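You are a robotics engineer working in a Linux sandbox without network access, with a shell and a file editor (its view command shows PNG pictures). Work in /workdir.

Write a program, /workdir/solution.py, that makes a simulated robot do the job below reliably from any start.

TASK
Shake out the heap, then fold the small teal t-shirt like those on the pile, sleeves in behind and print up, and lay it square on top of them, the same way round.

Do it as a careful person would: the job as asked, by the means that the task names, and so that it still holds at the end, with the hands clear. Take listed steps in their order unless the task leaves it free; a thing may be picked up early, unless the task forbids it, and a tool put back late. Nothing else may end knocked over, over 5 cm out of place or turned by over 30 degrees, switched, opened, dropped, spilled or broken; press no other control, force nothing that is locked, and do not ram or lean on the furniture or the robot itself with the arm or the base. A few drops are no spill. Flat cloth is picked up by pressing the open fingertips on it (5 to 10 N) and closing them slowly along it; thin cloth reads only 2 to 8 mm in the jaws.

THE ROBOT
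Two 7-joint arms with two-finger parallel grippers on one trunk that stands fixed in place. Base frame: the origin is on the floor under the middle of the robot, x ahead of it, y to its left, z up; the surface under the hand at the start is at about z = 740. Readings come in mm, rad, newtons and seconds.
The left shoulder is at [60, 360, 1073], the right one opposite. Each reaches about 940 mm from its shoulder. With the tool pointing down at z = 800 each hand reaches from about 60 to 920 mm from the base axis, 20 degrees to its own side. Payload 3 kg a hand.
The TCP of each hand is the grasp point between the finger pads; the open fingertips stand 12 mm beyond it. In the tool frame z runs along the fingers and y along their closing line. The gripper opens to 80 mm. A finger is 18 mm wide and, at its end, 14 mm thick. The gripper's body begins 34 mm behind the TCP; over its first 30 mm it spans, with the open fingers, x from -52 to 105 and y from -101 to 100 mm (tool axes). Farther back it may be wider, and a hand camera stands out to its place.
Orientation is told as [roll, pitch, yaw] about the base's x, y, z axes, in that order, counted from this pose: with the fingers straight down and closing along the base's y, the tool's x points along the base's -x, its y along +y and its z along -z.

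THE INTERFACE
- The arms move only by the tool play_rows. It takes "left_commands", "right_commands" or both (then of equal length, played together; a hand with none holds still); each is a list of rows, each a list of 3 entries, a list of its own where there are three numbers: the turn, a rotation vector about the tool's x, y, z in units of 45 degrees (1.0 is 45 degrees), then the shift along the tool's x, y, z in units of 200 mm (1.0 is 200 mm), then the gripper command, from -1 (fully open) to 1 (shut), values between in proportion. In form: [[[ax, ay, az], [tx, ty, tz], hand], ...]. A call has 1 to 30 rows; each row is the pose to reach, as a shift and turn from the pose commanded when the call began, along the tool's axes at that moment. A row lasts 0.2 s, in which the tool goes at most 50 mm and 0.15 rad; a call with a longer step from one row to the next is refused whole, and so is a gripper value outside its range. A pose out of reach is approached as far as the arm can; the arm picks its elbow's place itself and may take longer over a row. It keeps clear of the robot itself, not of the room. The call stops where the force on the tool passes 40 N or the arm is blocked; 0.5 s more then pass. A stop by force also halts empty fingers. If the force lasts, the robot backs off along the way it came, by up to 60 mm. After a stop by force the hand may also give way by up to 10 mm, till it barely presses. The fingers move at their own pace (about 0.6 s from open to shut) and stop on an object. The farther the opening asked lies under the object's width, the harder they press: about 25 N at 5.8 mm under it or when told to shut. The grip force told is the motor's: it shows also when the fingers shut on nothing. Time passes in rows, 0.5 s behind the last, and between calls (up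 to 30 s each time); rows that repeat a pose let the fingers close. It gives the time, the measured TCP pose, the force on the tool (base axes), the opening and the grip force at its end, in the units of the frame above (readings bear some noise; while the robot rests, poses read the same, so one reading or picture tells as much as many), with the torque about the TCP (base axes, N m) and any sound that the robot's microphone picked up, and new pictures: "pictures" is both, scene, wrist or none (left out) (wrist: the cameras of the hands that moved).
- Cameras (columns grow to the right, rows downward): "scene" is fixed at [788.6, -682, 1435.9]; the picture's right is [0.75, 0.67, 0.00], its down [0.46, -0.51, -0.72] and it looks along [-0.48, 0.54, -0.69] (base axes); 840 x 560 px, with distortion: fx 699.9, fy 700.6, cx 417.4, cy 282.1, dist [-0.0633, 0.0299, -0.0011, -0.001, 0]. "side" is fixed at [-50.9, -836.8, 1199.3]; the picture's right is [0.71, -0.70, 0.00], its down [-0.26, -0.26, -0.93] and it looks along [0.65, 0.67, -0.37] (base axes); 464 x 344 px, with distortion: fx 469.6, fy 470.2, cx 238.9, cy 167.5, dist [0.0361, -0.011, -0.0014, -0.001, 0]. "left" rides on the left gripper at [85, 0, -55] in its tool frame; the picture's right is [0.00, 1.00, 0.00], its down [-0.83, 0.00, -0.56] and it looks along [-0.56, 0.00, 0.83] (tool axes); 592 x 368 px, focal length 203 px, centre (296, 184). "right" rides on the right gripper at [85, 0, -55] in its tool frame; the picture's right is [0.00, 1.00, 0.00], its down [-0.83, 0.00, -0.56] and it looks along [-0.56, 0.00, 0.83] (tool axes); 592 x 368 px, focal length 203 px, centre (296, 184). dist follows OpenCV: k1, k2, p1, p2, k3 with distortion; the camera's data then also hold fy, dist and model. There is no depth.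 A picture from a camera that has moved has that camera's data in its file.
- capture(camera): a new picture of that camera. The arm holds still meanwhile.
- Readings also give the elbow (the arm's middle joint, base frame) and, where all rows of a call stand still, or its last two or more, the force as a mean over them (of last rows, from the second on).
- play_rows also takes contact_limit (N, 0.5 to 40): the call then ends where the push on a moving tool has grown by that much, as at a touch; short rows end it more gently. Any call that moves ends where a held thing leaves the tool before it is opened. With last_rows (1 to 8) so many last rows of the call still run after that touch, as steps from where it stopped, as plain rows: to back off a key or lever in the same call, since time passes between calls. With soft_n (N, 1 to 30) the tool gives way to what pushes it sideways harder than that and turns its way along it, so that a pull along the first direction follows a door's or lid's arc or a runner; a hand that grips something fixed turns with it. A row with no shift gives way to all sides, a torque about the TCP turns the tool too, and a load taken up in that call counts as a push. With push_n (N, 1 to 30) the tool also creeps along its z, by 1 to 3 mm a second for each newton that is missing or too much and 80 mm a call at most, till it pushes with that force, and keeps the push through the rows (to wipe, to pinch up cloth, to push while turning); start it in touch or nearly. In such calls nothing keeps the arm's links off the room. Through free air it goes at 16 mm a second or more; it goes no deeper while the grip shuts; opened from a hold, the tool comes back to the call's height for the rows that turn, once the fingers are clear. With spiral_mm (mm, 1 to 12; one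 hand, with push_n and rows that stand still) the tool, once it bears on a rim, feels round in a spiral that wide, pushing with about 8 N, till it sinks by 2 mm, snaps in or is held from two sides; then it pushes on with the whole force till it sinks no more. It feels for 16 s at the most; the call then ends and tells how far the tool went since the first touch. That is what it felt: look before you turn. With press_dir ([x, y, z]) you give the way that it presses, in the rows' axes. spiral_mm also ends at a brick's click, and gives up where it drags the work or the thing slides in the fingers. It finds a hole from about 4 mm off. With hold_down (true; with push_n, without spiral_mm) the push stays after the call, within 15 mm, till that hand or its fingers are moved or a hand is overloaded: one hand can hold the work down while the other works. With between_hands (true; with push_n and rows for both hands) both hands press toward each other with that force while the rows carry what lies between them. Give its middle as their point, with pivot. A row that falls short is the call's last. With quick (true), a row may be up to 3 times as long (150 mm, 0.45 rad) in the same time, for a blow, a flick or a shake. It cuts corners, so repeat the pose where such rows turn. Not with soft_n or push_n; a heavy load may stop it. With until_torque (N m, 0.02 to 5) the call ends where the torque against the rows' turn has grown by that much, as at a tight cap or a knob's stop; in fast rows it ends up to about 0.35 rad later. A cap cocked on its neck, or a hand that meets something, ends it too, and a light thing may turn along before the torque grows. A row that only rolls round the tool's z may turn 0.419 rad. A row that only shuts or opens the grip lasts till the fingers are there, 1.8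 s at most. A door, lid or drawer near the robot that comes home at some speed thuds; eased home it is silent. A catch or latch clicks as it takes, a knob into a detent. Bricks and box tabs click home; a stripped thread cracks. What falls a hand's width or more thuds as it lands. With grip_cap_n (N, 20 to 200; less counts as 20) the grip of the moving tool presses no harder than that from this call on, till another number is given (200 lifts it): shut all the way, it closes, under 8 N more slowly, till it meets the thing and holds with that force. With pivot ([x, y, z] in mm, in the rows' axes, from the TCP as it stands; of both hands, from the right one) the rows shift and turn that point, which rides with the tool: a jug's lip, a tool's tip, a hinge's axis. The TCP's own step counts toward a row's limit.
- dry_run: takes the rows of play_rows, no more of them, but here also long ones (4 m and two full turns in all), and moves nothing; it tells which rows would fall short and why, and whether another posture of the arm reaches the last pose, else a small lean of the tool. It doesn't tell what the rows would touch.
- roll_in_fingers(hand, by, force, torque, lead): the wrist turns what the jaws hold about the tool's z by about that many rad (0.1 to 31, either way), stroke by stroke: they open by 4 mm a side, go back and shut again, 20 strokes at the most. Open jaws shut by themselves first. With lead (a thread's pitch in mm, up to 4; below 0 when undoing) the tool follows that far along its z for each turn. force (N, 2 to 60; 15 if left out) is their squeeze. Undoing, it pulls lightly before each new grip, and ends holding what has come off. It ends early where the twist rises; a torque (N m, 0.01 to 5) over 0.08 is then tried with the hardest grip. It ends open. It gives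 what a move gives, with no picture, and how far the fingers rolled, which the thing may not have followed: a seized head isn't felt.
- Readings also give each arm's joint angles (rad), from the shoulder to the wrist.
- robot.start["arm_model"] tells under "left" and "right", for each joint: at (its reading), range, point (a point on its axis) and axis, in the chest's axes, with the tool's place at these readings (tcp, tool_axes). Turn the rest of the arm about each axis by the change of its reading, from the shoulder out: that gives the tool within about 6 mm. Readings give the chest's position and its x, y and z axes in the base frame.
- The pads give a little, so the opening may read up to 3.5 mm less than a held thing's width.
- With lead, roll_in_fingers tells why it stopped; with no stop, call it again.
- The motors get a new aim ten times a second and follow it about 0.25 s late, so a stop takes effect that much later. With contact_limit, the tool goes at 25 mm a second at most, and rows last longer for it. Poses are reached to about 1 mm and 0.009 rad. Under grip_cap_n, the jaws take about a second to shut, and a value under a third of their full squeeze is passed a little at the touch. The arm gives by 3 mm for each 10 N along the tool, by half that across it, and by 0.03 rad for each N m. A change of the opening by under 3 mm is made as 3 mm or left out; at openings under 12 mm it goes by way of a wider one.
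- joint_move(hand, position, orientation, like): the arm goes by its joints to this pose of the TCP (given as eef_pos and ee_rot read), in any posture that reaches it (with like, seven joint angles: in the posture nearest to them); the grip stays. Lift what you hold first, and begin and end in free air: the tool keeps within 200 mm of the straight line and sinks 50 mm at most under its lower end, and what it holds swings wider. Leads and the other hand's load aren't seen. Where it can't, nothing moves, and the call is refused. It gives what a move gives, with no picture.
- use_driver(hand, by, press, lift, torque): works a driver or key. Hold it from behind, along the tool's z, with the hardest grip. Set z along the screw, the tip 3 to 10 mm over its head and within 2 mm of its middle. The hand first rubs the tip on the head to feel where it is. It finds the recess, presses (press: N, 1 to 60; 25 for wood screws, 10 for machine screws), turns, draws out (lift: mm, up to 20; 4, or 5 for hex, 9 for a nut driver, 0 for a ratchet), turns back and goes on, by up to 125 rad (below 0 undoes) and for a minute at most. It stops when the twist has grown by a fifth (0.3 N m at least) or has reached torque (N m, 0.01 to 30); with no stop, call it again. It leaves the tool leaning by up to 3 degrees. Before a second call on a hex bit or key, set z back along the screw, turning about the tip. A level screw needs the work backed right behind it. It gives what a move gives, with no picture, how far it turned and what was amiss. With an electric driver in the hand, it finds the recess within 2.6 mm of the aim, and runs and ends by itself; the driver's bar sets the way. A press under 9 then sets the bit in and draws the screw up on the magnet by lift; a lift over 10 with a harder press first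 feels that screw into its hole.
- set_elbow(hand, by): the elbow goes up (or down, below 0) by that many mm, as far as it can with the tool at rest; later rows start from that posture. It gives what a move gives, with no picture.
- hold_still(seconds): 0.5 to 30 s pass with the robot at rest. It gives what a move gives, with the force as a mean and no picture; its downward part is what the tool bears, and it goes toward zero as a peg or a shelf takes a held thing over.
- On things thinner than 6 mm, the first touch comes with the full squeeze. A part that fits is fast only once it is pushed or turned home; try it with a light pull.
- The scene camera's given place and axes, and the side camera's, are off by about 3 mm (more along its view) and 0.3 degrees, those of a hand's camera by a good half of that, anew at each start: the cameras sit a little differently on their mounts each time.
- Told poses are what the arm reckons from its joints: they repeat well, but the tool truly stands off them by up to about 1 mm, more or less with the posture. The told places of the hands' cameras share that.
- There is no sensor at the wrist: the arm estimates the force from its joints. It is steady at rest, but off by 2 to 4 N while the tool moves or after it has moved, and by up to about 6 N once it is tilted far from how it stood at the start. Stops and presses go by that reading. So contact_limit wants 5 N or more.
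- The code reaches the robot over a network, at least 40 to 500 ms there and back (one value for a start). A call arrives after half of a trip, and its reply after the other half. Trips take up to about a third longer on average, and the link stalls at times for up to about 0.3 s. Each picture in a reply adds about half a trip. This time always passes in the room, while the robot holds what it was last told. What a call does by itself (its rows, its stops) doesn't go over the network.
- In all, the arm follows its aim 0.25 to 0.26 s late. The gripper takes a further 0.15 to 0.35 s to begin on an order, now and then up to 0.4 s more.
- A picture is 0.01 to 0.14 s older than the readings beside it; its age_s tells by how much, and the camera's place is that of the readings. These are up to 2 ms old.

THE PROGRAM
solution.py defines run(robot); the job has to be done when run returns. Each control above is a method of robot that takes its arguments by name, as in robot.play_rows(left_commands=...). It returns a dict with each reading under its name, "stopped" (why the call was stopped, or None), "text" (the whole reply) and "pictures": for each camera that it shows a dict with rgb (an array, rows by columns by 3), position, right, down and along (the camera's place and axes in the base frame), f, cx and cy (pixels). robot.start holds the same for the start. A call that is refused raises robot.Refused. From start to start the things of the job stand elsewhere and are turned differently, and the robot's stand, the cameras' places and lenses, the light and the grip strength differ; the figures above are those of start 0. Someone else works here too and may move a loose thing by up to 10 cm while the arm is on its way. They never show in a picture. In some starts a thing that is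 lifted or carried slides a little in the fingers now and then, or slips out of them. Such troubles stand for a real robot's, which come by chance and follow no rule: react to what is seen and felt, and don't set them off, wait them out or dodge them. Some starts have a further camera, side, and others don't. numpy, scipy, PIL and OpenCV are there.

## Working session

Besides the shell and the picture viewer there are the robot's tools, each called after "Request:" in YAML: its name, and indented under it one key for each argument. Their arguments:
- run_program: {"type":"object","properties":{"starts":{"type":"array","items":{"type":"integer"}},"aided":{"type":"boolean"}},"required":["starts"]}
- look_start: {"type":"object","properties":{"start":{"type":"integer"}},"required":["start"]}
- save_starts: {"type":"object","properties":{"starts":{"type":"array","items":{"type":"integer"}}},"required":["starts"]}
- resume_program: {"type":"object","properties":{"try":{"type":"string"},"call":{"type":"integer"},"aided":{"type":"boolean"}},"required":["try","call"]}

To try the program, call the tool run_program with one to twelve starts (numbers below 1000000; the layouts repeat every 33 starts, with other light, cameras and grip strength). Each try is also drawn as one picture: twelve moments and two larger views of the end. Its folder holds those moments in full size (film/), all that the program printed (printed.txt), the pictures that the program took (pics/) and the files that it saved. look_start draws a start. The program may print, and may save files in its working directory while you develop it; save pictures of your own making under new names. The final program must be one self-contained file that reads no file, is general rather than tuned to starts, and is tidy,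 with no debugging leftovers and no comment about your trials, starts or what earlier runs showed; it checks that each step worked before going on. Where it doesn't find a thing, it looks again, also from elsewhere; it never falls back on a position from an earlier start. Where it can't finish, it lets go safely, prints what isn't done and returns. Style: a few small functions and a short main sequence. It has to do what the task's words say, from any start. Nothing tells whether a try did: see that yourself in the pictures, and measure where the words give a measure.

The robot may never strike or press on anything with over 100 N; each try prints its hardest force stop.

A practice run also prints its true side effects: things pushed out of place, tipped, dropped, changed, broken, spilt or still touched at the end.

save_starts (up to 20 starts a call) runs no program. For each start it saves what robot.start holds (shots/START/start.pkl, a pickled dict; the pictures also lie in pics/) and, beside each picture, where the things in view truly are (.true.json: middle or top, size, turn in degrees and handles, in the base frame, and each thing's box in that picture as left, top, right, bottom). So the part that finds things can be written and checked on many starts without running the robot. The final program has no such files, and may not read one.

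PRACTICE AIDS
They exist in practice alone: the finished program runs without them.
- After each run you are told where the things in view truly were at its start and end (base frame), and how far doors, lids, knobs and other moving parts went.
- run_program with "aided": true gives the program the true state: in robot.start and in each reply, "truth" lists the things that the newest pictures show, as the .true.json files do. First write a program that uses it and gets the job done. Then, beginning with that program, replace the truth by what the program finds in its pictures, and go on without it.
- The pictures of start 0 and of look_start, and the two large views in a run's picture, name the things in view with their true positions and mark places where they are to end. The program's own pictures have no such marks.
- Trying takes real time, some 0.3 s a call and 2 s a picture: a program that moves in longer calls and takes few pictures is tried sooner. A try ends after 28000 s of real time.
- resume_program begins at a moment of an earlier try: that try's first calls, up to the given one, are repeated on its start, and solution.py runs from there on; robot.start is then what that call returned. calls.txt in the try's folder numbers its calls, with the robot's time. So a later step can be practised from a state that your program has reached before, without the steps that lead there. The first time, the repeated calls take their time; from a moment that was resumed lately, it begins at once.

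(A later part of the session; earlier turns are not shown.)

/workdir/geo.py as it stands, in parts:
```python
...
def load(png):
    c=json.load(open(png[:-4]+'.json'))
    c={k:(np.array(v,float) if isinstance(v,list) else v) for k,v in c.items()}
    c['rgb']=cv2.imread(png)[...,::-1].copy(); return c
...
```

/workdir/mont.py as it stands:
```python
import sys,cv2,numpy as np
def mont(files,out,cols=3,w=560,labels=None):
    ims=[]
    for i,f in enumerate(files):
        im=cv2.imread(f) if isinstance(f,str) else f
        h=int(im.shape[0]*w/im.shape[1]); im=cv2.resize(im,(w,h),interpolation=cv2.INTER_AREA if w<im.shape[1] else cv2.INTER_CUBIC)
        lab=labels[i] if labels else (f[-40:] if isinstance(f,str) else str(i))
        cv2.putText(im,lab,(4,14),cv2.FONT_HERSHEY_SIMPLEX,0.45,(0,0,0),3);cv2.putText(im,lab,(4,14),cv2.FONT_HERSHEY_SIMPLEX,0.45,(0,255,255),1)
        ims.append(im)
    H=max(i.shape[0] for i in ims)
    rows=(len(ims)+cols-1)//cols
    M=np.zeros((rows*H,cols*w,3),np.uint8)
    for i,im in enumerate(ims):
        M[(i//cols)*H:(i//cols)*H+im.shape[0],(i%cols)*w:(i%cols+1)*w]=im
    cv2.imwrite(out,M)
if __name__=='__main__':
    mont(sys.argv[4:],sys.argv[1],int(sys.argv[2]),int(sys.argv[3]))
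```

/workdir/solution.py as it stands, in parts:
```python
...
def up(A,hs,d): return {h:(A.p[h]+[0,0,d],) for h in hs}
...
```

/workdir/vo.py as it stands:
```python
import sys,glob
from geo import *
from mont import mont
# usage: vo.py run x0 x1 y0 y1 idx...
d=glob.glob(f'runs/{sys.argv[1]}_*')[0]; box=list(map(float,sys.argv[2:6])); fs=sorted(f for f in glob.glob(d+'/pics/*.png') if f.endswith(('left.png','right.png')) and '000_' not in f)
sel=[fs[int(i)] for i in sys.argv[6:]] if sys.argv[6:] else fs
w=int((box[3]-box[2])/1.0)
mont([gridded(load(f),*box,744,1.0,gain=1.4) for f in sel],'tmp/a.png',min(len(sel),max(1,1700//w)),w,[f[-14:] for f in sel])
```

```bash
cd /workdir; python mont.py tmp/a.png 3 592 runs/015_start2/pics/042_right.png runs/015_start2/pics/052_left.png runs/015_start2/pics/060_right.png runs/016_start2/pics/072_left.png runs/017_start2/pics/088_right.png runs/017_start2/pics/089_scene.png; ls runs/010_start2/pics runs/011_start2/pics runs/012_start2/pics runs/013_start2/pics runs/014_start2/pics
```

```text
runs/010_start2/pics:
000_left.json
000_left.png
000_right.json
000_right.png
000_scene.json
000_scene.png
000_side.json
000_side.png
009_left.json
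009_left.png
015_left.json
015_left.png

runs/011_start2/pics:
016_left.json
016_left.png
022_left.json
022_left.png
027_left.json
027_left.png
032_right.json
032_right.png
038_right.json
038_right.png

runs/012_start2/pics:
017_left.json
017_left.png
019_left.json
019_left.png
020_left.json
020_left.png
024_left.json
024_left.png
027_left.json
027_left.png
028_left.json
028_left.png
032_left.json
032_left.png
035_right.json
035_right.png
036_right.json
036_right.png
040_right.json
040_right.png

runs/013_start2/pics:
041_right.json
041_right.png

runs/014_start2/pics:
000_left.json
000_left.png
000_right.json
000_right.png
000_scene.json
000_scene.png
000_side.json
000_side.png
```

View /workdir/tmp/a.png

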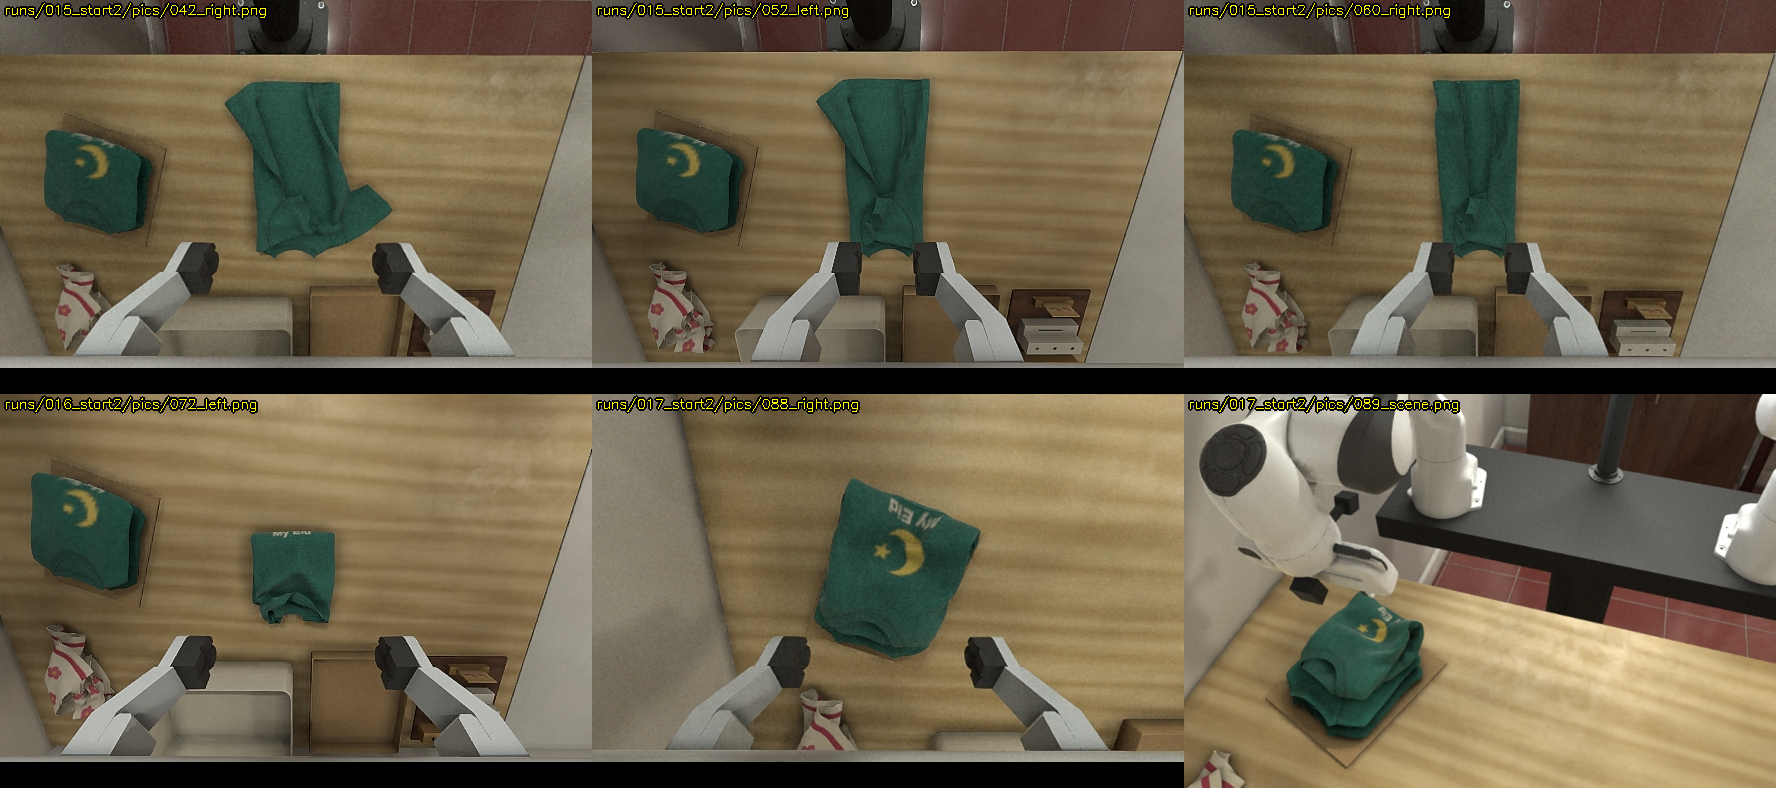

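View /workdir/runs/017_start2/film.png

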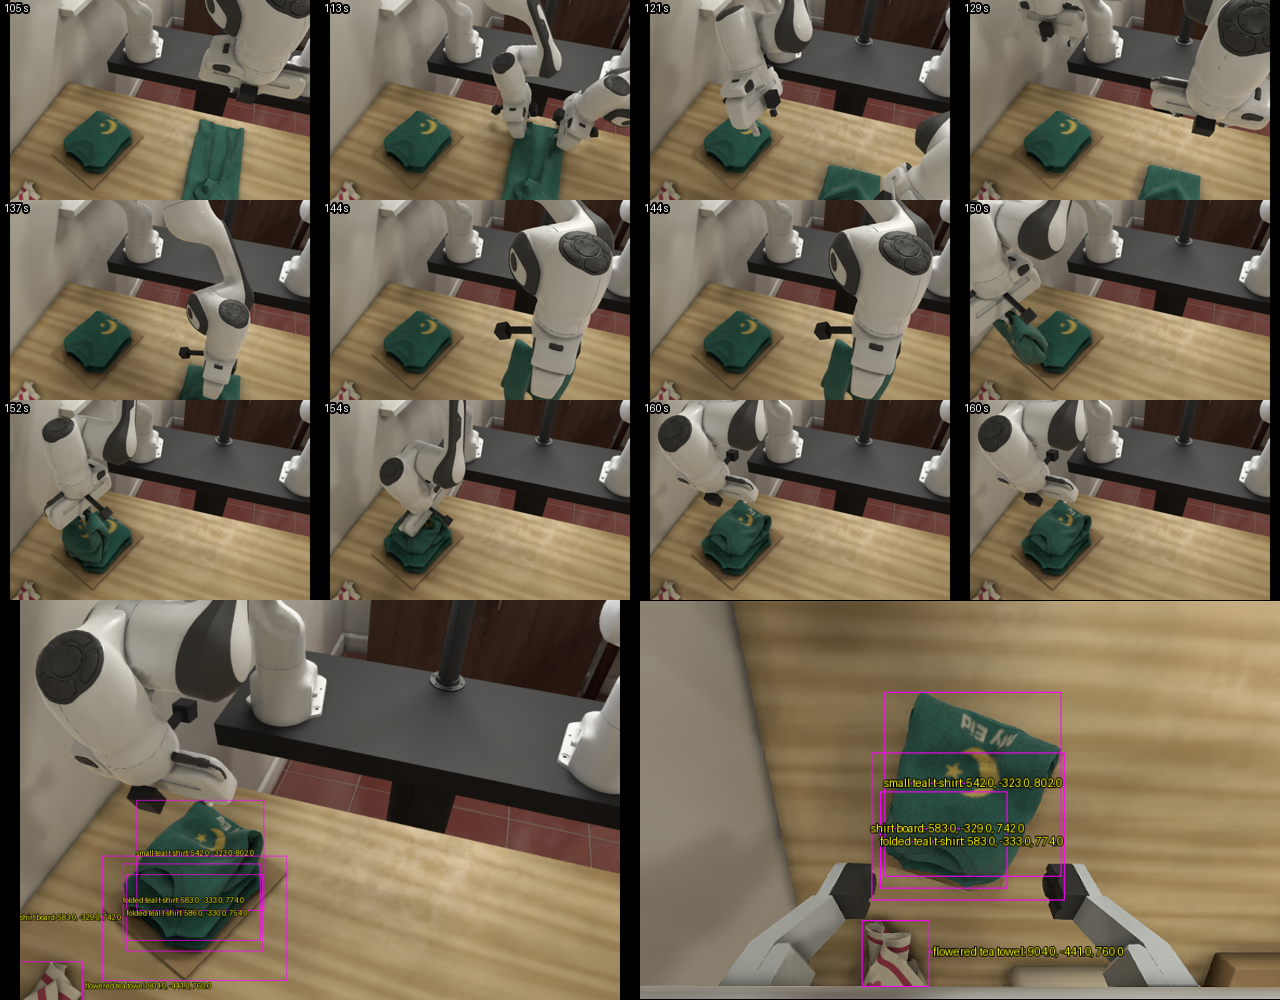

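```bash
cd /workdir; for r in 010 011 012 013 015 016; do echo == $r; grep truth runs/${r}_start2/printed.txt | cut -c1-260; done; python - <<'E'
import json,glob,numpy as np,pickle
for s in range(33):
    T={}
    for f in glob.glob(f'shots/{s}/pics/*.true.json'):
        for t in json.load(open(f))['things']:
            T.setdefault(t['name'],t)
    h=T.get('small teal t-shirt');p=T.get('folded teal t-shirt') or T.get('shirt board')
    st=pickle.load(open(f'shots/{s}/start.pkl','rb'))
    o={k:v['centre'][:2] for k,v in T.items() if 'basket' in k or 'tray' in k or 'towel' in k}
    print(s,h and h['centre'][:2],p and (p['centre'][:2],p['yaw']),st['left_eef_pos'],st['right_eef_pos'],list(st['pictures']),o)
E
```

```text
== 010
   truth {'centre': [522.0, 68.0, 746.0], 'top_z': 766.0, 'own_corners': [[360.0, -85.0, 742.0], [341.0, 196.0, 748.0], [602.0, 300.0, 752.0], [584.0, -137.0, 744.0]], 'lies_open': 0.7, 'neck': [512.0, 80.0, 746.0]}
   truth {'centre': [577.0, 70.0, 744.0], 'top_z': 762.0, 'own_corners': [[382.0, -74.0, 742.0], [378.0, 210.0, 747.0], [675.0, 293.0, 745.0], [657.0, -142.0, 753.0]], 'lies_open': 0.97, 'neck': [739.0, 73.0, 742.0]}
== 011
   truth {'centre': [578.0, 52.0, 746.0], 'top_z': 780.0, 'own_corners': [[385.0, -69.0, 742.0], [415.0, 210.0, 749.0], [631.0, 87.0, 756.0], [658.0, -140.0, 753.0]], 'lies_open': 0.74, 'neck': [739.0, 77.0, 742.0]}
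   truth {'centre': [577.0, 53.0, 746.0], 'top_z': 781.0, 'own_corners': [[377.0, -59.0, 742.0], [412.0, 125.0, 757.0], [629.0, 88.0, 756.0], [656.0, -138.0, 753.0]], 'lies_open': 0.73, 'neck': [739.0, 77.0, 742.0]}
   truth {'centre': [575.0, 50.0, 746.0], 'top_z': 781.0, 'own_corners': [[378.0, -75.0, 742.0], [405.0, 113.0, 758.0], [628.0, 88.0, 756.0], [656.0, -138.0, 753.0]], 'lies_open': 0.72, 'neck': [738.0, 77.0, 742.0]}
   truth {'centre': [576.0, 67.0, 749.0], 'top_z': 783.0, 'own_corners': [[374.0, -4.0, 754.0], [408.0, 111.0, 757.0], [627.0, 84.0, 749.0], [651.0, 63.0, 774.0]], 'lies_open': 0.53, 'neck': [737.0, 70.0, 742.0]}
== 012
   truth {'centre': [573.0, 64.0, 745.0], 'top_z': 765.0, 'own_corners': [[379.0, -70.0, 742.0], [389.0, 103.0, 754.0], [635.0, 278.0, 745.0], [656.0, -142.0, 753.0]], 'lies_open': 0.84, 'neck': [738.0, 75.0, 742.0]}
   truth {'centre': [573.0, 64.0, 745.0], 'top_z': 765.0, 'own_corners': [[379.0, -70.0, 742.0], [389.0, 103.0, 754.0], [635.0, 278.0, 744.0], [656.0, -142.0, 753.0]], 'lies_open': 0.85, 'neck': [738.0, 75.0, 742.0]}
   truth {'centre': [575.0, 82.0, 747.0], 'top_z': 771.0, 'own_corners': [[418.0, -69.0, 742.0], [394.0, 99.0, 754.0], [643.0, 276.0, 744.0], [673.0, 110.0, 759.0]], 'lies_open': 0.66, 'neck': [736.0, 64.0, 742.0]}
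== 013
== 015
   truth {'centre': [578.0, 62.0, 749.0], 'top_z': 774.0, 'own_corners': [[418.0, -69.0, 742.0], [394.0, 94.0, 750.0], [669.0, 36.0, 774.0], [671.0, 112.0, 754.0]], 'lies_open': 0.52, 'neck': [736.0, 68.0, 742.0]}
   truth {'centre': [577.0, 63.0, 749.0], 'top_z': 774.0, 'own_corners': [[387.0, 31.0, 764.0], [392.0, 88.0, 750.0], [667.0, 35.0, 774.0], [670.0, 113.0, 753.0]], 'lies_open': 0.5, 'neck': [736.0, 68.0, 742.0]}
== 016
   truth {'centre': [647.0, 61.0, 755.0], 'top_z': 788.0, 'own_corners': [[756.0, 31.0, 758.0], [751.0, 93.0, 758.0], [656.0, 27.0, 765.0], [660.0, 108.0, 751.0]], 'lies_open': 0.26, 'neck': [724.0, 61.0, 742.0]}
0 [437.0, -487.0] ([430.0, -768.0], -86.0) [484.5, -8.9, 1075.0] [454.0, -528.5, 1058.2] ['scene', 'right', 'left', 'side'] {}
1 [639.0, -127.0] ([667.0, -420.0], -77.0) [660.8, 151.3, 1005.5] [583.2, -340.2, 1101.8] ['scene', 'right', 'left', 'side'] {}
2 [627.0, -49.0] ([575.0, -331.0], -109.0) [594.7, 157.1, 1011.3] [574.9, -239.8, 1105.4] ['scene', 'right', 'left', 'side'] {}
3 [492.0, -82.0] ([557.0, -368.0], -72.0) [657.8, 152.7, 1058.2] [462.6, -229.2, 1084.1] ['scene', 'right', 'left', 'side'] {'gift tray': [872.0, 215.0], 'cream basket': [882.0, -95.0]}
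4 [725.0, -239.0] ([632.0, -472.0], -98.0) [636.6, 113.2, 1075.9] [517.4, -440.8, 1090.4] ['scene', 'right', 'left', 'side'] {}
5 [572.0, -291.0] ([626.0, -581.0], -99.0) [618.0, 13.9, 1063.8] [433.5, -471.3, 1077.3] ['scene', 'right', 'left', 'side'] {}
6 [497.0, -69.0] ([402.0, -331.0], -76.0) [627.9, 211.9, 1021.3] [594.0, -265.1, 1011.7] ['scene', 'right', 'left', 'side'] {'gift tray': [872.0, 215.0], 'flowered tea towel': [804.0, -441.0], 'cream basket': [882.0, -95.0]}
7 [688.0, -91.0] ([602.0, -294.0], -84.0) [567.2, 248.2, 1014.4] [478.4, -284.8, 1078.0] ['scene', 'right', 'left', 'side'] {}
8 [468.0, -481.0] ([424.0, -776.0], -122.0) [573.1, -33.4, 1107.9] [427.0, -553.3, 1073.9] ['scene', 'right', 'left', 'side'] {}
9 [493.0, -446.0] None [484.7, -11.3, 1093.3] [389.5, -401.2, 1078.4] ['scene', 'right', 'left', 'side'] {}
10 [446.0, -111.0] ([517.0, -422.0], -87.0) [526.2, 141.3, 1041.8] [595.8, -329.2, 1085.9] ['scene', 'right', 'left', 'side'] {'flowered tea towel': [854.0, -491.0]}
11 [497.0, -75.0] ([522.0, -323.0], -111.0) [546.4, 209.3, 1066.1] [550.0, -320.7, 1061.7] ['scene', 'right', 'left', 'side'] {}
12 [616.0, -64.0] ([583.0, -328.0], -110.0) [639.2, 154.0, 1026.7] [447.0, -301.3, 1010.4] ['scene', 'right', 'left', 'side'] {'gift tray': [972.0, 215.0]}
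13 [617.0, -76.0] ([555.0, -304.0], -89.0) [587.5, 238.2, 1094.0] [556.9, -248.2, 1025.4] ['scene', 'right', 'left', 'side'] {}
14 [566.0, -187.0] ([543.0, -388.0], -86.0) [605.6, 32.3, 1054.9] [400.5, -379.0, 1081.9] ['scene', 'right', 'left', 'side'] {'gift tray': [922.0, 115.0]}
15 [447.0, -481.0] ([460.0, -734.0], -94.0) [548.9, -30.4, 1056.9] [390.4, -469.3, 1048.1] ['scene', 'right', 'left', 'side'] {}
16 [737.0, -220.0] ([700.0, -492.0], -66.0) [409.4, 35.5, 1089.0] [417.8, -300.0, 1038.7] ['scene', 'right', 'left', 'side'] {}
17 [400.0, -168.0] ([499.0, -430.0], -82.0) [633.5, 27.6, 1111.9] [459.8, -337.1, 1045.6] ['scene', 'right', 'left', 'side'] {'gift tray': [872.0, 115.0]}
18 [693.0, -97.0] None [530.0, 143.2, 1015.2] [493.9, -298.3, 1089.9] ['scene', 'right', 'left', 'side'] {}
19 [644.0, -130.0] ([611.0, -417.0], -120.0) [508.8, 124.0, 1102.5] [482.7, -297.4, 1105.7] ['scene', 'right', 'left', 'side'] {}
20 [630.0, -130.0] ([679.0, -404.0], -101.0) [625.5, 212.0, 1087.8] [513.9, -372.5, 1013.2] ['scene', 'right', 'left', 'side'] {}
21 [508.0, -84.0] ([576.0, -337.0], -94.0) [532.5, 196.6, 1091.1] [500.4, -209.9, 1063.8] ['scene', 'right', 'left', 'side'] {}
22 [505.0, -82.0] ([510.0, -351.0], -104.0) [605.3, 182.4, 1071.2] [443.0, -290.1, 1004.4] ['scene', 'right', 'left', 'side'] {'gift tray': [872.0, 215.0]}
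23 [511.0, -203.0] ([390.0, -425.0], -88.0) [407.7, 49.6, 1074.4] [400.6, -345.0, 1039.6] ['scene', 'right', 'left', 'side'] {}
24 [647.0, -108.0] ([596.0, -381.0], -80.0) [584.1, 128.3, 1066.6] [420.4, -303.1, 1073.7] ['scene', 'right', 'left', 'side'] {}
25 [677.0, -170.0] ([648.0, -491.0], -71.0) [408.3, 44.7, 1110.1] [410.3, -328.7, 1104.6] ['scene', 'right', 'left', 'side'] {}
26 [528.0, -339.0] ([480.0, -607.0], -57.0) [477.3, -88.4, 1004.5] [374.3, -558.2, 1028.5] ['scene', 'right', 'left', 'side'] {}
27 [470.0, -83.0] ([425.0, -349.0], -69.0) [570.4, 110.1, 1061.2] [552.9, -264.6, 1012.3] ['scene', 'right', 'left', 'side'] {'flowered tea towel': [804.0, -441.0], 'cream basket': [882.0, -95.0], 'gift tray': [872.0, 215.0]}
28 [494.0, -58.0] ([601.0, -353.0], -73.0) [591.8, 147.2, 1059.8] [553.8, -335.1, 1094.4] ['scene', 'right', 'left', 'side'] {}
29 [540.0, -131.0] ([493.0, -361.0], -79.0) [535.1, 128.6, 1039.4] [535.6, -299.0, 1111.4] ['scene', 'right', 'left', 'side'] {}
30 [491.0, -365.0] ([527.0, -679.0], -107.0) [483.5, -30.8, 1041.1] [384.6, -444.0, 1113.1] ['scene', 'right', 'left', 'side'] {}
31 [564.0, -188.0] ([521.0, -471.0], -109.0) [408.6, 40.0, 1067.9] [416.9, -413.7, 1043.9] ['scene', 'right', 'left', 'side'] {}
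32 [604.0, -57.0] ([629.0, -376.0], -125.0) [623.6, 187.5, 1044.4] [600.4, -303.7, 1043.5] ['scene', 'right', 'left', 'side'] {'flowered tea towel': [904.0, -441.0]}
```

```bash
cd /workdir; cat > tmp/m.py <<'E'
import sys; sys.path.insert(0,'/workdir')
import cv2,numpy as np,pickle
from mont import mont
ims=[]
def score(rgb):
    f=cv2.GaussianBlur(rgb.astype(np.float32),(0,0),0.8)
    r,g,b=f[...,0],f[...,1],f[...,2]
    return (g-r)/(g+r+20)
for s in range(0,40,2):
    st=pickle.load(open(f'shots/{s}/start.pkl','rb'))
    p=st['pictures']['right']; sc=score(p['rgb'])
    m=sc>0.11
    im=p['rgb'][...,::-1].copy()
    cs,_=cv2.findContours(m.astype(np.uint8),cv2.RETR_EXTERNAL,cv2.CHAIN_APPROX_NONE)
    cv2.drawContours(im,cs,-1,(0,0,255),1); ims.append(im)
    print(s,np.percentile(sc[m],[10,50,90]).round(2) if m.any() else None,np.percentile(sc[~m],[1,50,99]).round(2))
mont(ims,'tmp/a.png',4,480)
print({k:type(v) for k,v in p.items()})
E
python tmp/m.py
```

```text
0 [0.18 0.27 0.31] [-0.12 -0.06  0.02]
2 [0.18 0.27 0.31] [-0.13 -0.04  0.01]
4 [0.17 0.25 0.29] [-0.21 -0.04  0.01]
6 [0.16 0.25 0.29] [-0.15 -0.05  0.01]
8 [0.18 0.28 0.33] [-0.1  -0.04  0.03]
10 [0.2  0.3  0.33] [-0.1  -0.01  0.03]
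12 [0.17 0.24 0.29] [-0.22 -0.06  0.01]
14 [0.18 0.27 0.32] [-0.17 -0.03  0.03]
16 [0.18 0.26 0.31] [-0.24 -0.03  0.04]
18 [0.17 0.24 0.28] [-0.22 -0.03  0.02]
20 [0.17 0.25 0.29] [-0.1  -0.05  0.02]
22 [0.17 0.25 0.31] [-0.1  -0.06  0.02]
24 [0.19 0.27 0.32] [-0.19 -0.02  0.03]
26 [0.18 0.26 0.31] [-0.22 -0.04  0.02]
28 [0.17 0.25 0.3 ] [-0.12 -0.04  0.01]
30 [0.18 0.27 0.31] [-0.09 -0.04  0.03]
32 [0.18 0.27 0.32] [-0.13 -0.02  0.02]
34 [0.19 0.27 0.33] [-0.16 -0.03  0.03]
36 [0.18 0.26 0.31] [-0.1  -0.02  0.04]
38 [0.16 0.23 0.27] [-0.25 -0.03  0.01]
{'position': <class 'numpy.ndarray'>, 'right': <class 'numpy.ndarray'>, 'down': <class 'numpy.ndarray'>, 'along': <class 'numpy.ndarray'>, 'f': <class 'float'>, 'cx': <class 'float'>, 'cy': <class 'float'>, 'age_s': <class 'float'>, 'rgb': <class 'numpy.ndarray'>}
```

View /workdir/tmp/a.png

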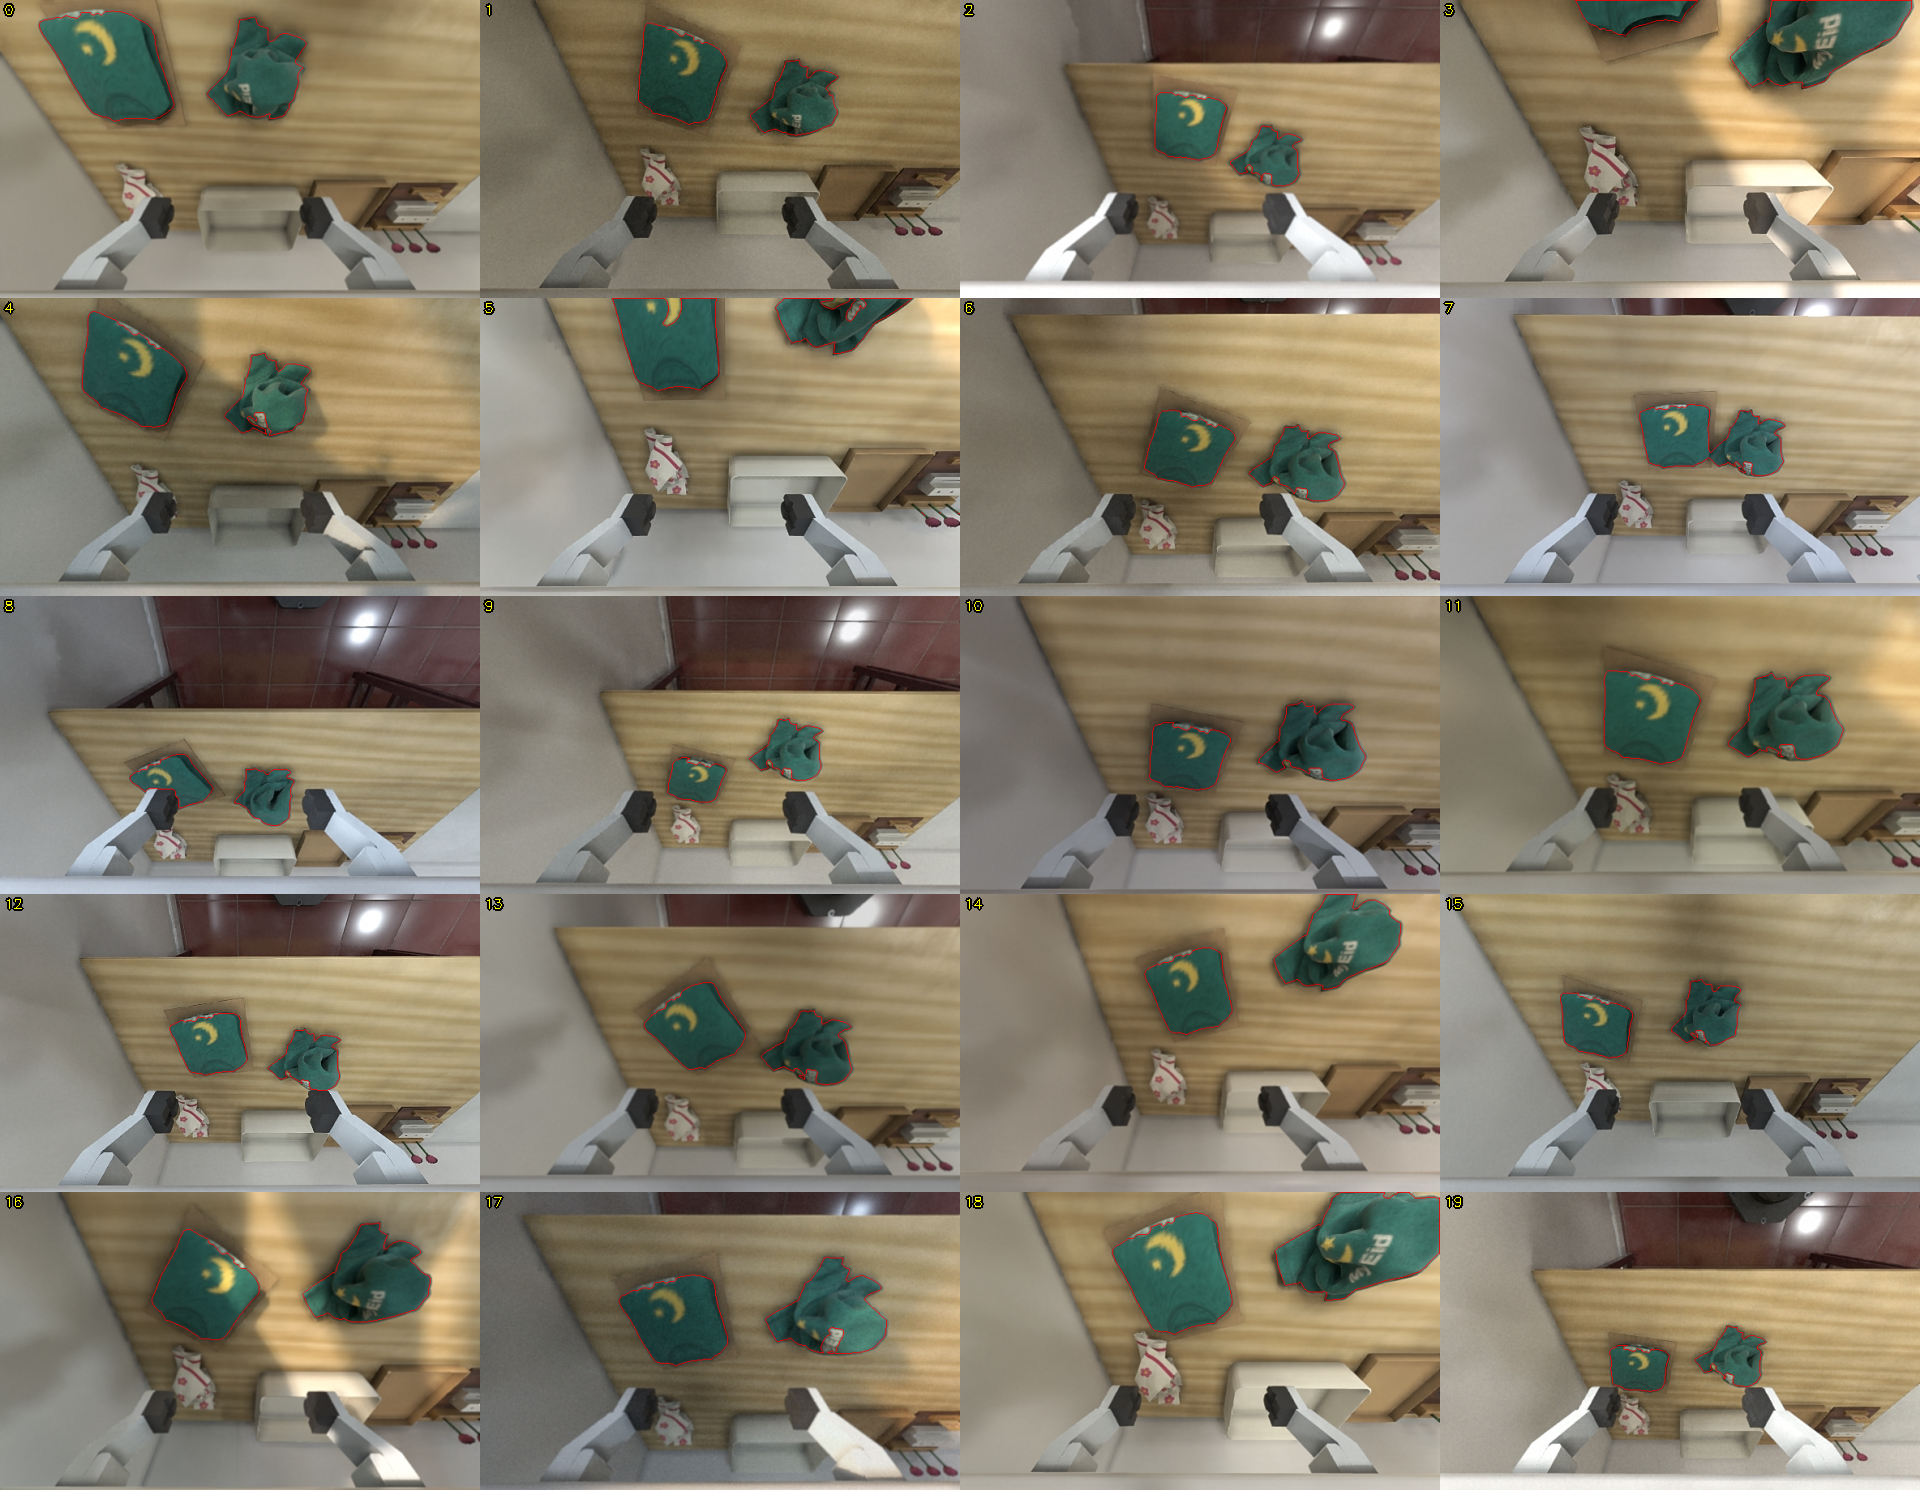

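```bash
cd /workdir; for r in 010 015 016; do echo == $r; awk '/^def run/{p=1} p' runs/${r}_start2/solution.py; done; cat runs/010_start2/printed.txt | cut -c1-200; python vo.py 010 300 800 -250 380; cat runs/010_start2/calls.txt | cut -c1-150
```

```text
== 010
def run(robot):
    A=Arms(robot); front=330; yc=80
    s=shirt(robot.start); oc=np.array(s['own_corners'])[:,:2]; c=np.array(s['centre'])[:2]
    n=np.array(s['neck'])[:2]-c; a=np.arctan2(n[1],n[0])+2*np.pi-np.radians(190); M=np.array([[np.cos(a),-np.sin(a)],[np.sin(a),np.cos(a)]])
    L=oc[2]+M@np.array([8,-16]); Rr=oc[3]+M@np.array([15,20])
    RL=rot(0,0,-np.pi/2); RR=rot(0,0,np.pi/2); RL0=rot(0,-0.25,-np.pi/2+a); RR0=rot(0,-0.25,np.pi/2+a)
    go(A,{'left':([*L,900],RL0,34),'right':([*Rr,900],RR0,34)},{'left':([*L,780],),'right':([*Rr,780],)},{'left':([*L,760],),'right':([*Rr,760],),'step':12})
    press_pinch(A,HANDS)
    two=lambda x,d,z:{'left':([x,yc+d,z],RL),'right':([x,yc-d,z],RR)}
    go(A,up(A,HANDS,160),two(front+100,170,1100),two(front+60,202,1100)); A.rep('hang')
    pl,pr=A.p['left'].copy(),A.p['right'].copy()
    seq=[(0,80),(0,-20),(0,80),(0,-20),(0,0)]
    A.play({'left':[(pl+[a,0,b],RL,1) for a,b in seq],'right':[(pr+[a,0,b],RR,1) for a,b in seq]},quick=True)
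    go(A,two(front-10,200,1040),{},dict(two(front+275,200,768),step=40),{'left':(None,None,30),'right':(None,None,30)},two(front+275,210,840)); A.rep('laid')
    oc,nk=look(A,[front+150,yc])
    h0=(oc[0]+oc[1])[:2]/2; s0=(oc[2]+oc[3])[:2]/2
    v=(oc[2]-oc[3])[:2]; v/=np.linalg.norm(v); u=np.array([v[1],-v[0]]); ang=np.arctan2(u[1],u[0])
    P={h:nk[:2]+u*24+v*sg*97 for h,sg in(('left',1),('right',-1))}
    Rs={'left':rot(0,-0.1,ang-np.pi/2),'right':rot(0,-0.1,ang+np.pi/2)}
    go(A,{'left':([*P['left'],900],Rs['left'],44)},{h:([*P[h],800],Rs[h],44) for h in HANDS},{**{h:([*P[h],759],) for h in HANDS},'step':20},{},{h:(None,None,0) for h in HANDS}); A.rep('nip')
    go(A,*arcs({h:([*P[h],759],[*(P[h]+u*175),764]) for h in HANDS},60),{h:(None,None,30) for h in HANDS},{h:([*(P[h]+u*180),840],) for h in HANDS})
    oc,nk=look(A,[front+190,yc])
== 015
def run(robot):
    A=Arms(robot)
    jm(A,'right',*PARK['right']); jm(A,'left',[500,300,1000],rot())
    fold2(A,'left',(632,266),(665,68+174-216+10),rot(-0.06,0,-0.2),90,R1=rot(0.3),zq=774)
    look(A,[520,68])
    jm(A,'left',*PARK['left'])
    fold2(A,'right',(417,-66),(391,68-37),rot(0.06,0,0.),35,zq=764,R1=rot(-0.3))
    look(A,[520,68],'right')
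== 016
def run(robot):
    A=Arms(robot)
    go(A,{'right':([400,-100,950],rot(0,-.35,np.pi/2),40),'left':([400,230,950],rot(0,-.35,-np.pi/2),40)})
    RL=rot(-0.1,-0.35,-np.pi/2); RR=rot(0.1,-0.35,np.pi/2)
    P={'left':np.array([385,120.]),'right':np.array([385,0.])}
    descend(A,{'left':(P['left'],RL),'right':(P['right'],RR)},756,40,'wrist')
    st=arcs({h:([*P[h],756],[722,P[h][1],785]) for h in HANDS},120,12)
    turned(st,'left',RL,rot(0.3,-0.35,-np.pi/2)); turned(st,'right',RR,rot(-0.3,-0.35,np.pi/2))
    go(A,*st[:6],pictures='scene')
    go(A,*st[6:],{},pictures='scene')
    go(A,{h:(None,None,26) for h in HANDS},{'left':([735,140,850],),'right':([735,-20,850],)},{'left':(None,None,80),'right':([600,-200,950],None,80)})
    look(A,[600,68])
pinch t 10.7 | l [570.0, 7.9, 756.4] w3.7 F[-2.9, 0.3, 6.1] | r [672.4, -120.4, 757.3] w4.1 F[1.8, -1.1, 6.0]
hang t 14.0 | l [389.5, 280.7, 1096.2] w3.7 F[0.5, -2.1, -0.3] | r [390.3, -121.2, 1097.6] w4.1 F[0.6, 0.2, 0.3]
laid t 19.9 | l [604.3, 289.2, 835.9] w30.0 F[-0.9, 0.9, -2.0] | r [603.3, -131.1, 835.4] w30.0 F[1.8, -0.1, -2.3]
look t 23.1 | l [494.5, 79.1, 1076.8] w79.9 F[-2.1, -0.3, -2.1] | r [379.9, -379.8, 1018.0] w30.0 F[2.2, 0.0, -2.1]
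   truth {'centre': [522.0, 68.0, 746.0], 'top_z': 766.0, 'own_corners': [[360.0, -85.0, 742.0], [341.0, 196.0, 748.0], [602.0, 300.0, 752.0], [584.0, -137.0, 744.0]], 'lies_open': 0.7, 'neck': [512.0
stopped: stopped in row 28 (left hand): the held thing left the tool; the commanded pose is now the measured one
nip t 30.3 | l [541.7, 175.7, 759.6] w2.2 F[-1.5, 0.2, -0.3] | r [534.3, -19.5, 758.7] w2.2 F[0.0, -2.5, 0.1]
look t 41.1 | l [535.3, 79.5, 1080.4] w79.9 F[-0.6, -0.4, -2.5] | r [380.1, -379.6, 1020.2] w30.3 F[1.0, -1.4, 0.1]
   truth {'centre': [577.0, 70.0, 744.0], 'top_z': 762.0, 'own_corners': [[382.0, -74.0, 742.0], [378.0, 210.0, 747.0], [675.0, 293.0, 745.0], [657.0, -142.0, 753.0]], 'lies_open': 0.97, 'neck': [739.
1 4.2 s play_rows
2 10.7 s play_rows
3 14.0 s play_rows
4 15.6 s play_rows
5 19.9 s play_rows
6 23.1 s play_rows
7 23.2 s capture
8 30.3 s play_rows
9 37.9 s play_rows
10 41.1 s play_rows
11 41.2 s capture
```

View /workdir/tmp/a.png

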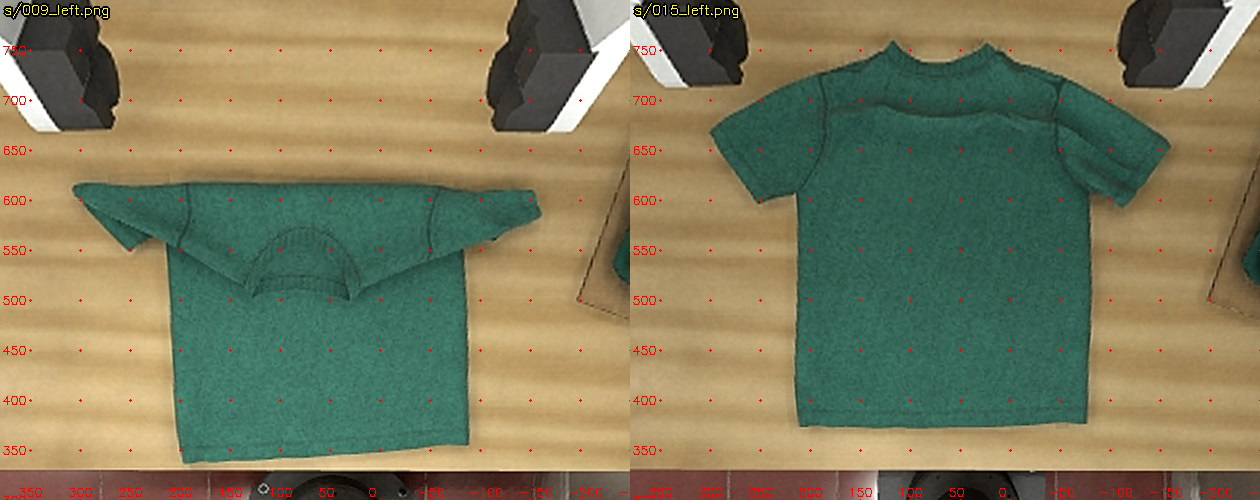

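```bash
cd /workdir; mkdir -p src; cat > src/a_base.py <<'E'
"""Shake out a t-shirt, fold it and lay it on the pile. Lengths are in mm, angles in rad."""
from collections import namedtuple

import cv2
import numpy as np
from scipy.spatial.transform import Rotation

HANDS = ("left", "right")
SIDE = {"left": 1, "right": -1}
OTHER = {"left": "right", "right": "left"}
SHOULDER = {"left": np.array([60.0, 360.0]), "right": np.array([60.0, -360.0])}
TABLE = 740.0
OPEN = 80.0
FINGERS_DOWN = np.diag([-1.0, 1.0, -1.0])

MAP_ORIGIN = np.array([100.0, -1150.0])
MAP_SIZE = (1050, 1750)
FINGER_IN_VIEW = np.array([[166, 232], [226, 232], [226, 300], [185, 368], [50, 368]])

Aim = namedtuple("Aim", "at axes gap", defaults=(None, None, None))


class Setback(Exception):
    """A step did not come out as it should."""


# ---------------------------------------------------------------- geometry

def unit(angle):
    return np.array([np.cos(angle), np.sin(angle)])


def heading(vector):
    return np.arctan2(vector[1], vector[0])


def wrapped(angle):
    return (angle + np.pi) % (2 * np.pi) - np.pi


def at_height(xy, z):
    return np.array([xy[0], xy[1], z], float)


def tool_axes(roll=0.0, pitch=0.0, yaw=0.0):
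    return Rotation.from_euler("xyz", [roll, pitch, yaw]).as_matrix() @ FINGERS_DOWN


def tool_angles(axes):
    return Rotation.from_matrix(axes @ FINGERS_DOWN).as_euler("xyz")


def turn_between(axes, other):
    return Rotation.from_matrix(axes.T @ other).as_rotvec()


def partway(axes, other, share):
    return axes @ Rotation.from_rotvec(turn_between(axes, other) * share).as_matrix()


def within_reach(hand, xy, axes):
    """The axes, leaned away from the shoulder as far as a distant spot needs."""
    out = xy[:2] - SHOULDER[hand]
    distance = np.linalg.norm(out)
    out = out / distance
    missing = np.clip((distance - 775) / 175, -1.0, 0.55) - np.arcsin(axes[:2, 2] @ out)
    return Rotation.from_rotvec(max(missing, 0.0) * np.array([out[1], -out[0], 0])).as_matrix() @ axes


def tip_drop(axes, gap):
    """How far the lowest fingertip lies under the TCP."""
    return np.abs(axes[2]) @ [7, gap / 2 + 7, 12]


# ---------------------------------------------------------------- the arms

class Arms:
    """Both arms, driven by aims in the base frame."""

    def __init__(self, robot):
        self.robot, self.reply, self.aim = robot, robot.start, {}
        for hand in HANDS:
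            gap = self.grip(hand)
            self.adopt(hand, gap if gap > 15 else 0.0)

    def adopt(self, hand, gap):
        """Take the measured pose as the one that the next rows start from."""
        self.aim[hand] = Aim(np.array(self.reply[hand + "_eef_pos"], float),
                             tool_axes(*self.reply[hand + "_ee_rot"]), gap)

    def grip(self, hand):
        return self.reply[hand + "_gripper_width"]

    def rows(self, stages, step):
        """Cut the way through the stages into rows, each a dict of aims."""
        now = {hand: self.aim[hand] for hand in HANDS if any(hand in stage for stage in stages)}
        rows = []
        for stage in stages:
            goal = {hand: Aim(*(old if new is None else new for old, new in zip(aim, stage.get(hand, Aim()))))
                    for hand, aim in now.items()}
            count = int(np.ceil(max(max(np.linalg.norm(goal[hand].at - aim.at) / step,
                                        np.linalg.norm(turn_between(aim.axes, goal[hand].axes)) / 0.14, 1)
                                    for hand, aim in now.items())))
            rows += [{hand: Aim(aim.at + (goal[hand].at - aim.at) * share,
                                partway(aim.axes, goal[hand].axes, share), goal[hand].gap)
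                      for hand, aim in now.items()} for share in np.arange(1, count + 1) / count]
            now = goal
        return rows

    def command(self, hand, aim):
        start = self.aim[hand]
        return [(turn_between(start.axes, aim.axes) / (np.pi / 4)).tolist(),
                (start.axes.T @ (aim.at - start.at) / 200).tolist(), float(1 - aim.gap / 40)]

    def move(self, *stages, step=45.0, **options):
        """Go through the stages, each a dict from hand to Aim; an empty one waits for a row."""
        rows = self.rows(stages, step)
        feeling = "push_n" in options or "contact_limit" in options
        for first in range(0, len(rows), 30):
            part = rows[first:first + 30]
            commands = {hand + "_commands": [self.command(hand, row[hand]) for row in part] for hand in part[0]}
            self.reply = self.robot.play_rows(**commands, **options)
            stopped = self.reply["stopped"]
            miss = max(np.linalg.norm(aim.at - self.reply[hand + "_eef_pos"]) for hand, aim in part[-1].items())
            self.aim.update(part[-1])
            if stopped or feeling or miss > 12:
                for hand, aim in part[-1].items():
                    self.adopt(hand, aim.gap)
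            if miss > 12 and not feeling:
                raise Setback(stopped or "a hand did not get where it should")
            if stopped:
                return

    def travel(self, hand, at, axes):
        """Move through free air, arriving with the elbow up."""
        out = np.asarray(at[:2]) - SHOULDER[hand]
        bend, angles = (np.linalg.norm(out) - 480) / 330, tool_angles(axes)
        like = [-SIDE[hand] * heading(out), bend, 0, 2.3 - bend, 0, 1, -SIDE[hand] * (heading(out) - angles[2])]
        self.reply = self.robot.joint_move(hand=hand, position=[float(v) for v in at],
                                           orientation=angles.tolist(), like=[float(v) for v in like])
        self.adopt(hand, self.aim[hand].gap)
        if self.reply["stopped"]:
            raise Setback(self.reply["stopped"])

    def park(self, hand):
        spot = np.array([380.0, SIDE[hand] * 390.0, 1030.0])
        if np.linalg.norm(self.aim[hand].at - spot) > 20:
            self.travel(hand, spot, tool_axes())

    def picture(self, hand):
        if self.aim[hand].gap < OPEN:
            self.move({hand: Aim(gap=OPEN)})
        return self.robot.capture(camera=hand)["pictures"][hand]

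    def look_down(self, hand, xy, z=1090.0):
        self.travel(hand, at_height(xy, z), tool_axes(pitch=0.35))
        return self.picture(hand)


# ---------------------------------------------------------------- seeing

def from_above(picture, image, z):
    """An image of the camera drawn onto the level plane at z: x by columns, y by rows, 1 mm a pixel."""
    lens = np.array([[picture["f"], 0, picture["cx"]], [0, picture["f"], picture["cy"]], [0, 0, 1]])
    axes = np.array([picture["right"], picture["down"], picture["along"]])
    plane = np.column_stack([[1, 0, 0], [0, 1, 0], at_height(MAP_ORIGIN, z) - picture["position"]])
    return cv2.warpPerspective(image, lens @ axes @ plane, MAP_SIZE, flags=cv2.INTER_LINEAR | cv2.WARP_INVERSE_MAP)


def colour_lead(picture, strong, weak):
    """By what share one colour channel leads another, pixel by pixel."""
    rgb = cv2.GaussianBlur(picture["rgb"].astype(np.float32), (0, 0), 0.7)
    return (rgb[..., strong] - rgb[..., weak]) / (rgb[..., strong] + rgb[..., weak] + 20)


def clear_view(picture):
    """The part of a hand's picture that its open fingers leave free."""
    free = np.zeros(picture["rgb"].shape[:2], np.uint8)
    free[2:345, 2:-2] = 1
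    mirrored = FINGER_IN_VIEW * [-1, 1] + [free.shape[1], 0]
    return cv2.fillPoly(free, [FINGER_IN_VIEW, mirrored], 0)


def contours(mask, least_area=3000):
    found, _ = cv2.findContours(mask.astype(np.uint8), cv2.RETR_EXTERNAL, cv2.CHAIN_APPROX_NONE)
    return [contour for contour in found if cv2.contourArea(contour) > least_area]


def cloth_outlines(pictures, z=TABLE + 4):
    """Outlines at height z of the teal things, less whatever any of the pictures shows to be bare."""
    cloth, bare = np.zeros(MAP_SIZE[::-1], bool), np.zeros(MAP_SIZE[::-1], bool)
    for picture in pictures:
        seen = from_above(picture, clear_view(picture), z) > 0
        lead = from_above(picture, colour_lead(picture, 1, 0), z) * seen
        teal = cv2.morphologyEx((lead > 0.07).astype(np.uint8), cv2.MORPH_CLOSE, np.ones((7, 7), np.uint8))
        solid = [c for c in contours(teal, 300) if cloth_colour(lead, c)]
        teal = cv2.drawContours(np.zeros_like(teal), solid, -1, 1, cv2.FILLED) > 0
        cloth |= teal
        bare |= seen & ~teal
    cloth = cv2.morphologyEx((cloth & ~bare).astype(np.uint8), cv2.MORPH_OPEN, np.ones((3, 3), np.uint8))
    return [contour[:, 0] + MAP_ORIGIN for contour in contours(cloth)]


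def cloth_colour(lead, contour):
    x, y, width, height = cv2.boundingRect(contour)
    return np.mean(lead[y:y + height, x:x + width] > 0.15) > 0.1


def table_front(picture, up_to):
    """The x of the table's near edge: where the picture turns most sharply to the yellow of wood."""
    yellow = from_above(picture, colour_lead(picture, 1, 2), TABLE)
    middle = int(picture["position"][1] - MAP_ORIGIN[1])
    profile = np.percentile(yellow[middle - 200:middle + 200, :int(up_to - MAP_ORIGIN[0])], 60, axis=0)
    rise = np.convolve(profile, [1] * 12 + [-1] * 12, "valid")
    return MAP_ORIGIN[0] + 12 + int(np.argmax(rise[40:])) + 40


def middle_of(outline):
    moments = cv2.moments(outline.astype(np.float32))
    return np.array([moments["m10"], moments["m01"]]) / moments["m00"]


def area_of(outline):
    return cv2.contourArea(outline.astype(np.float32))


def squareness(outline):
    """The share that an outline fills of the smallest rectangle round it."""
    return area_of(outline) / np.prod(cv2.minAreaRect(outline.astype(np.float32))[1])
E
cat > exp.py <<'E'

import pickle
def run(robot):
    arms=Arms(robot); D={}
    L=arms.look_down('left',[620,130]); R=arms.look_down('right',[640,-380])
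    D['survey']=(L,R)
    O=cloth_outlines([L,R]); print([(middle_of(o).round(),area_of(o),round(squareness(o),2)) for o in O])
    if len(O)==2:
        O.sort(key=squareness); heap,pile=middle_of(O[0]),middle_of(O[1])
        print('front',table_front(L,O[0][:,0].min()),table_front(R,O[0][:,0].min()))
        D['pile']=arms.look_down('right',pile,1030)
        arms.travel('right',at_height(heap+[-20,-100],930),tool_axes(yaw=np.pi/2,pitch=-0.1))
        p=heap+[-20,100]
        arms.travel('left',at_height(p,930),within_reach('left',p,tool_axes(yaw=-np.pi/2,pitch=-0.1)))
        D['heap']=[arms.picture(h) for h in HANDS]
    print(arms.reply['t'])
    pickle.dump(D,open('views.pkl','wb'))
E
cat src/a_base.py exp.py > solution.py
```

```text
(no output)
```

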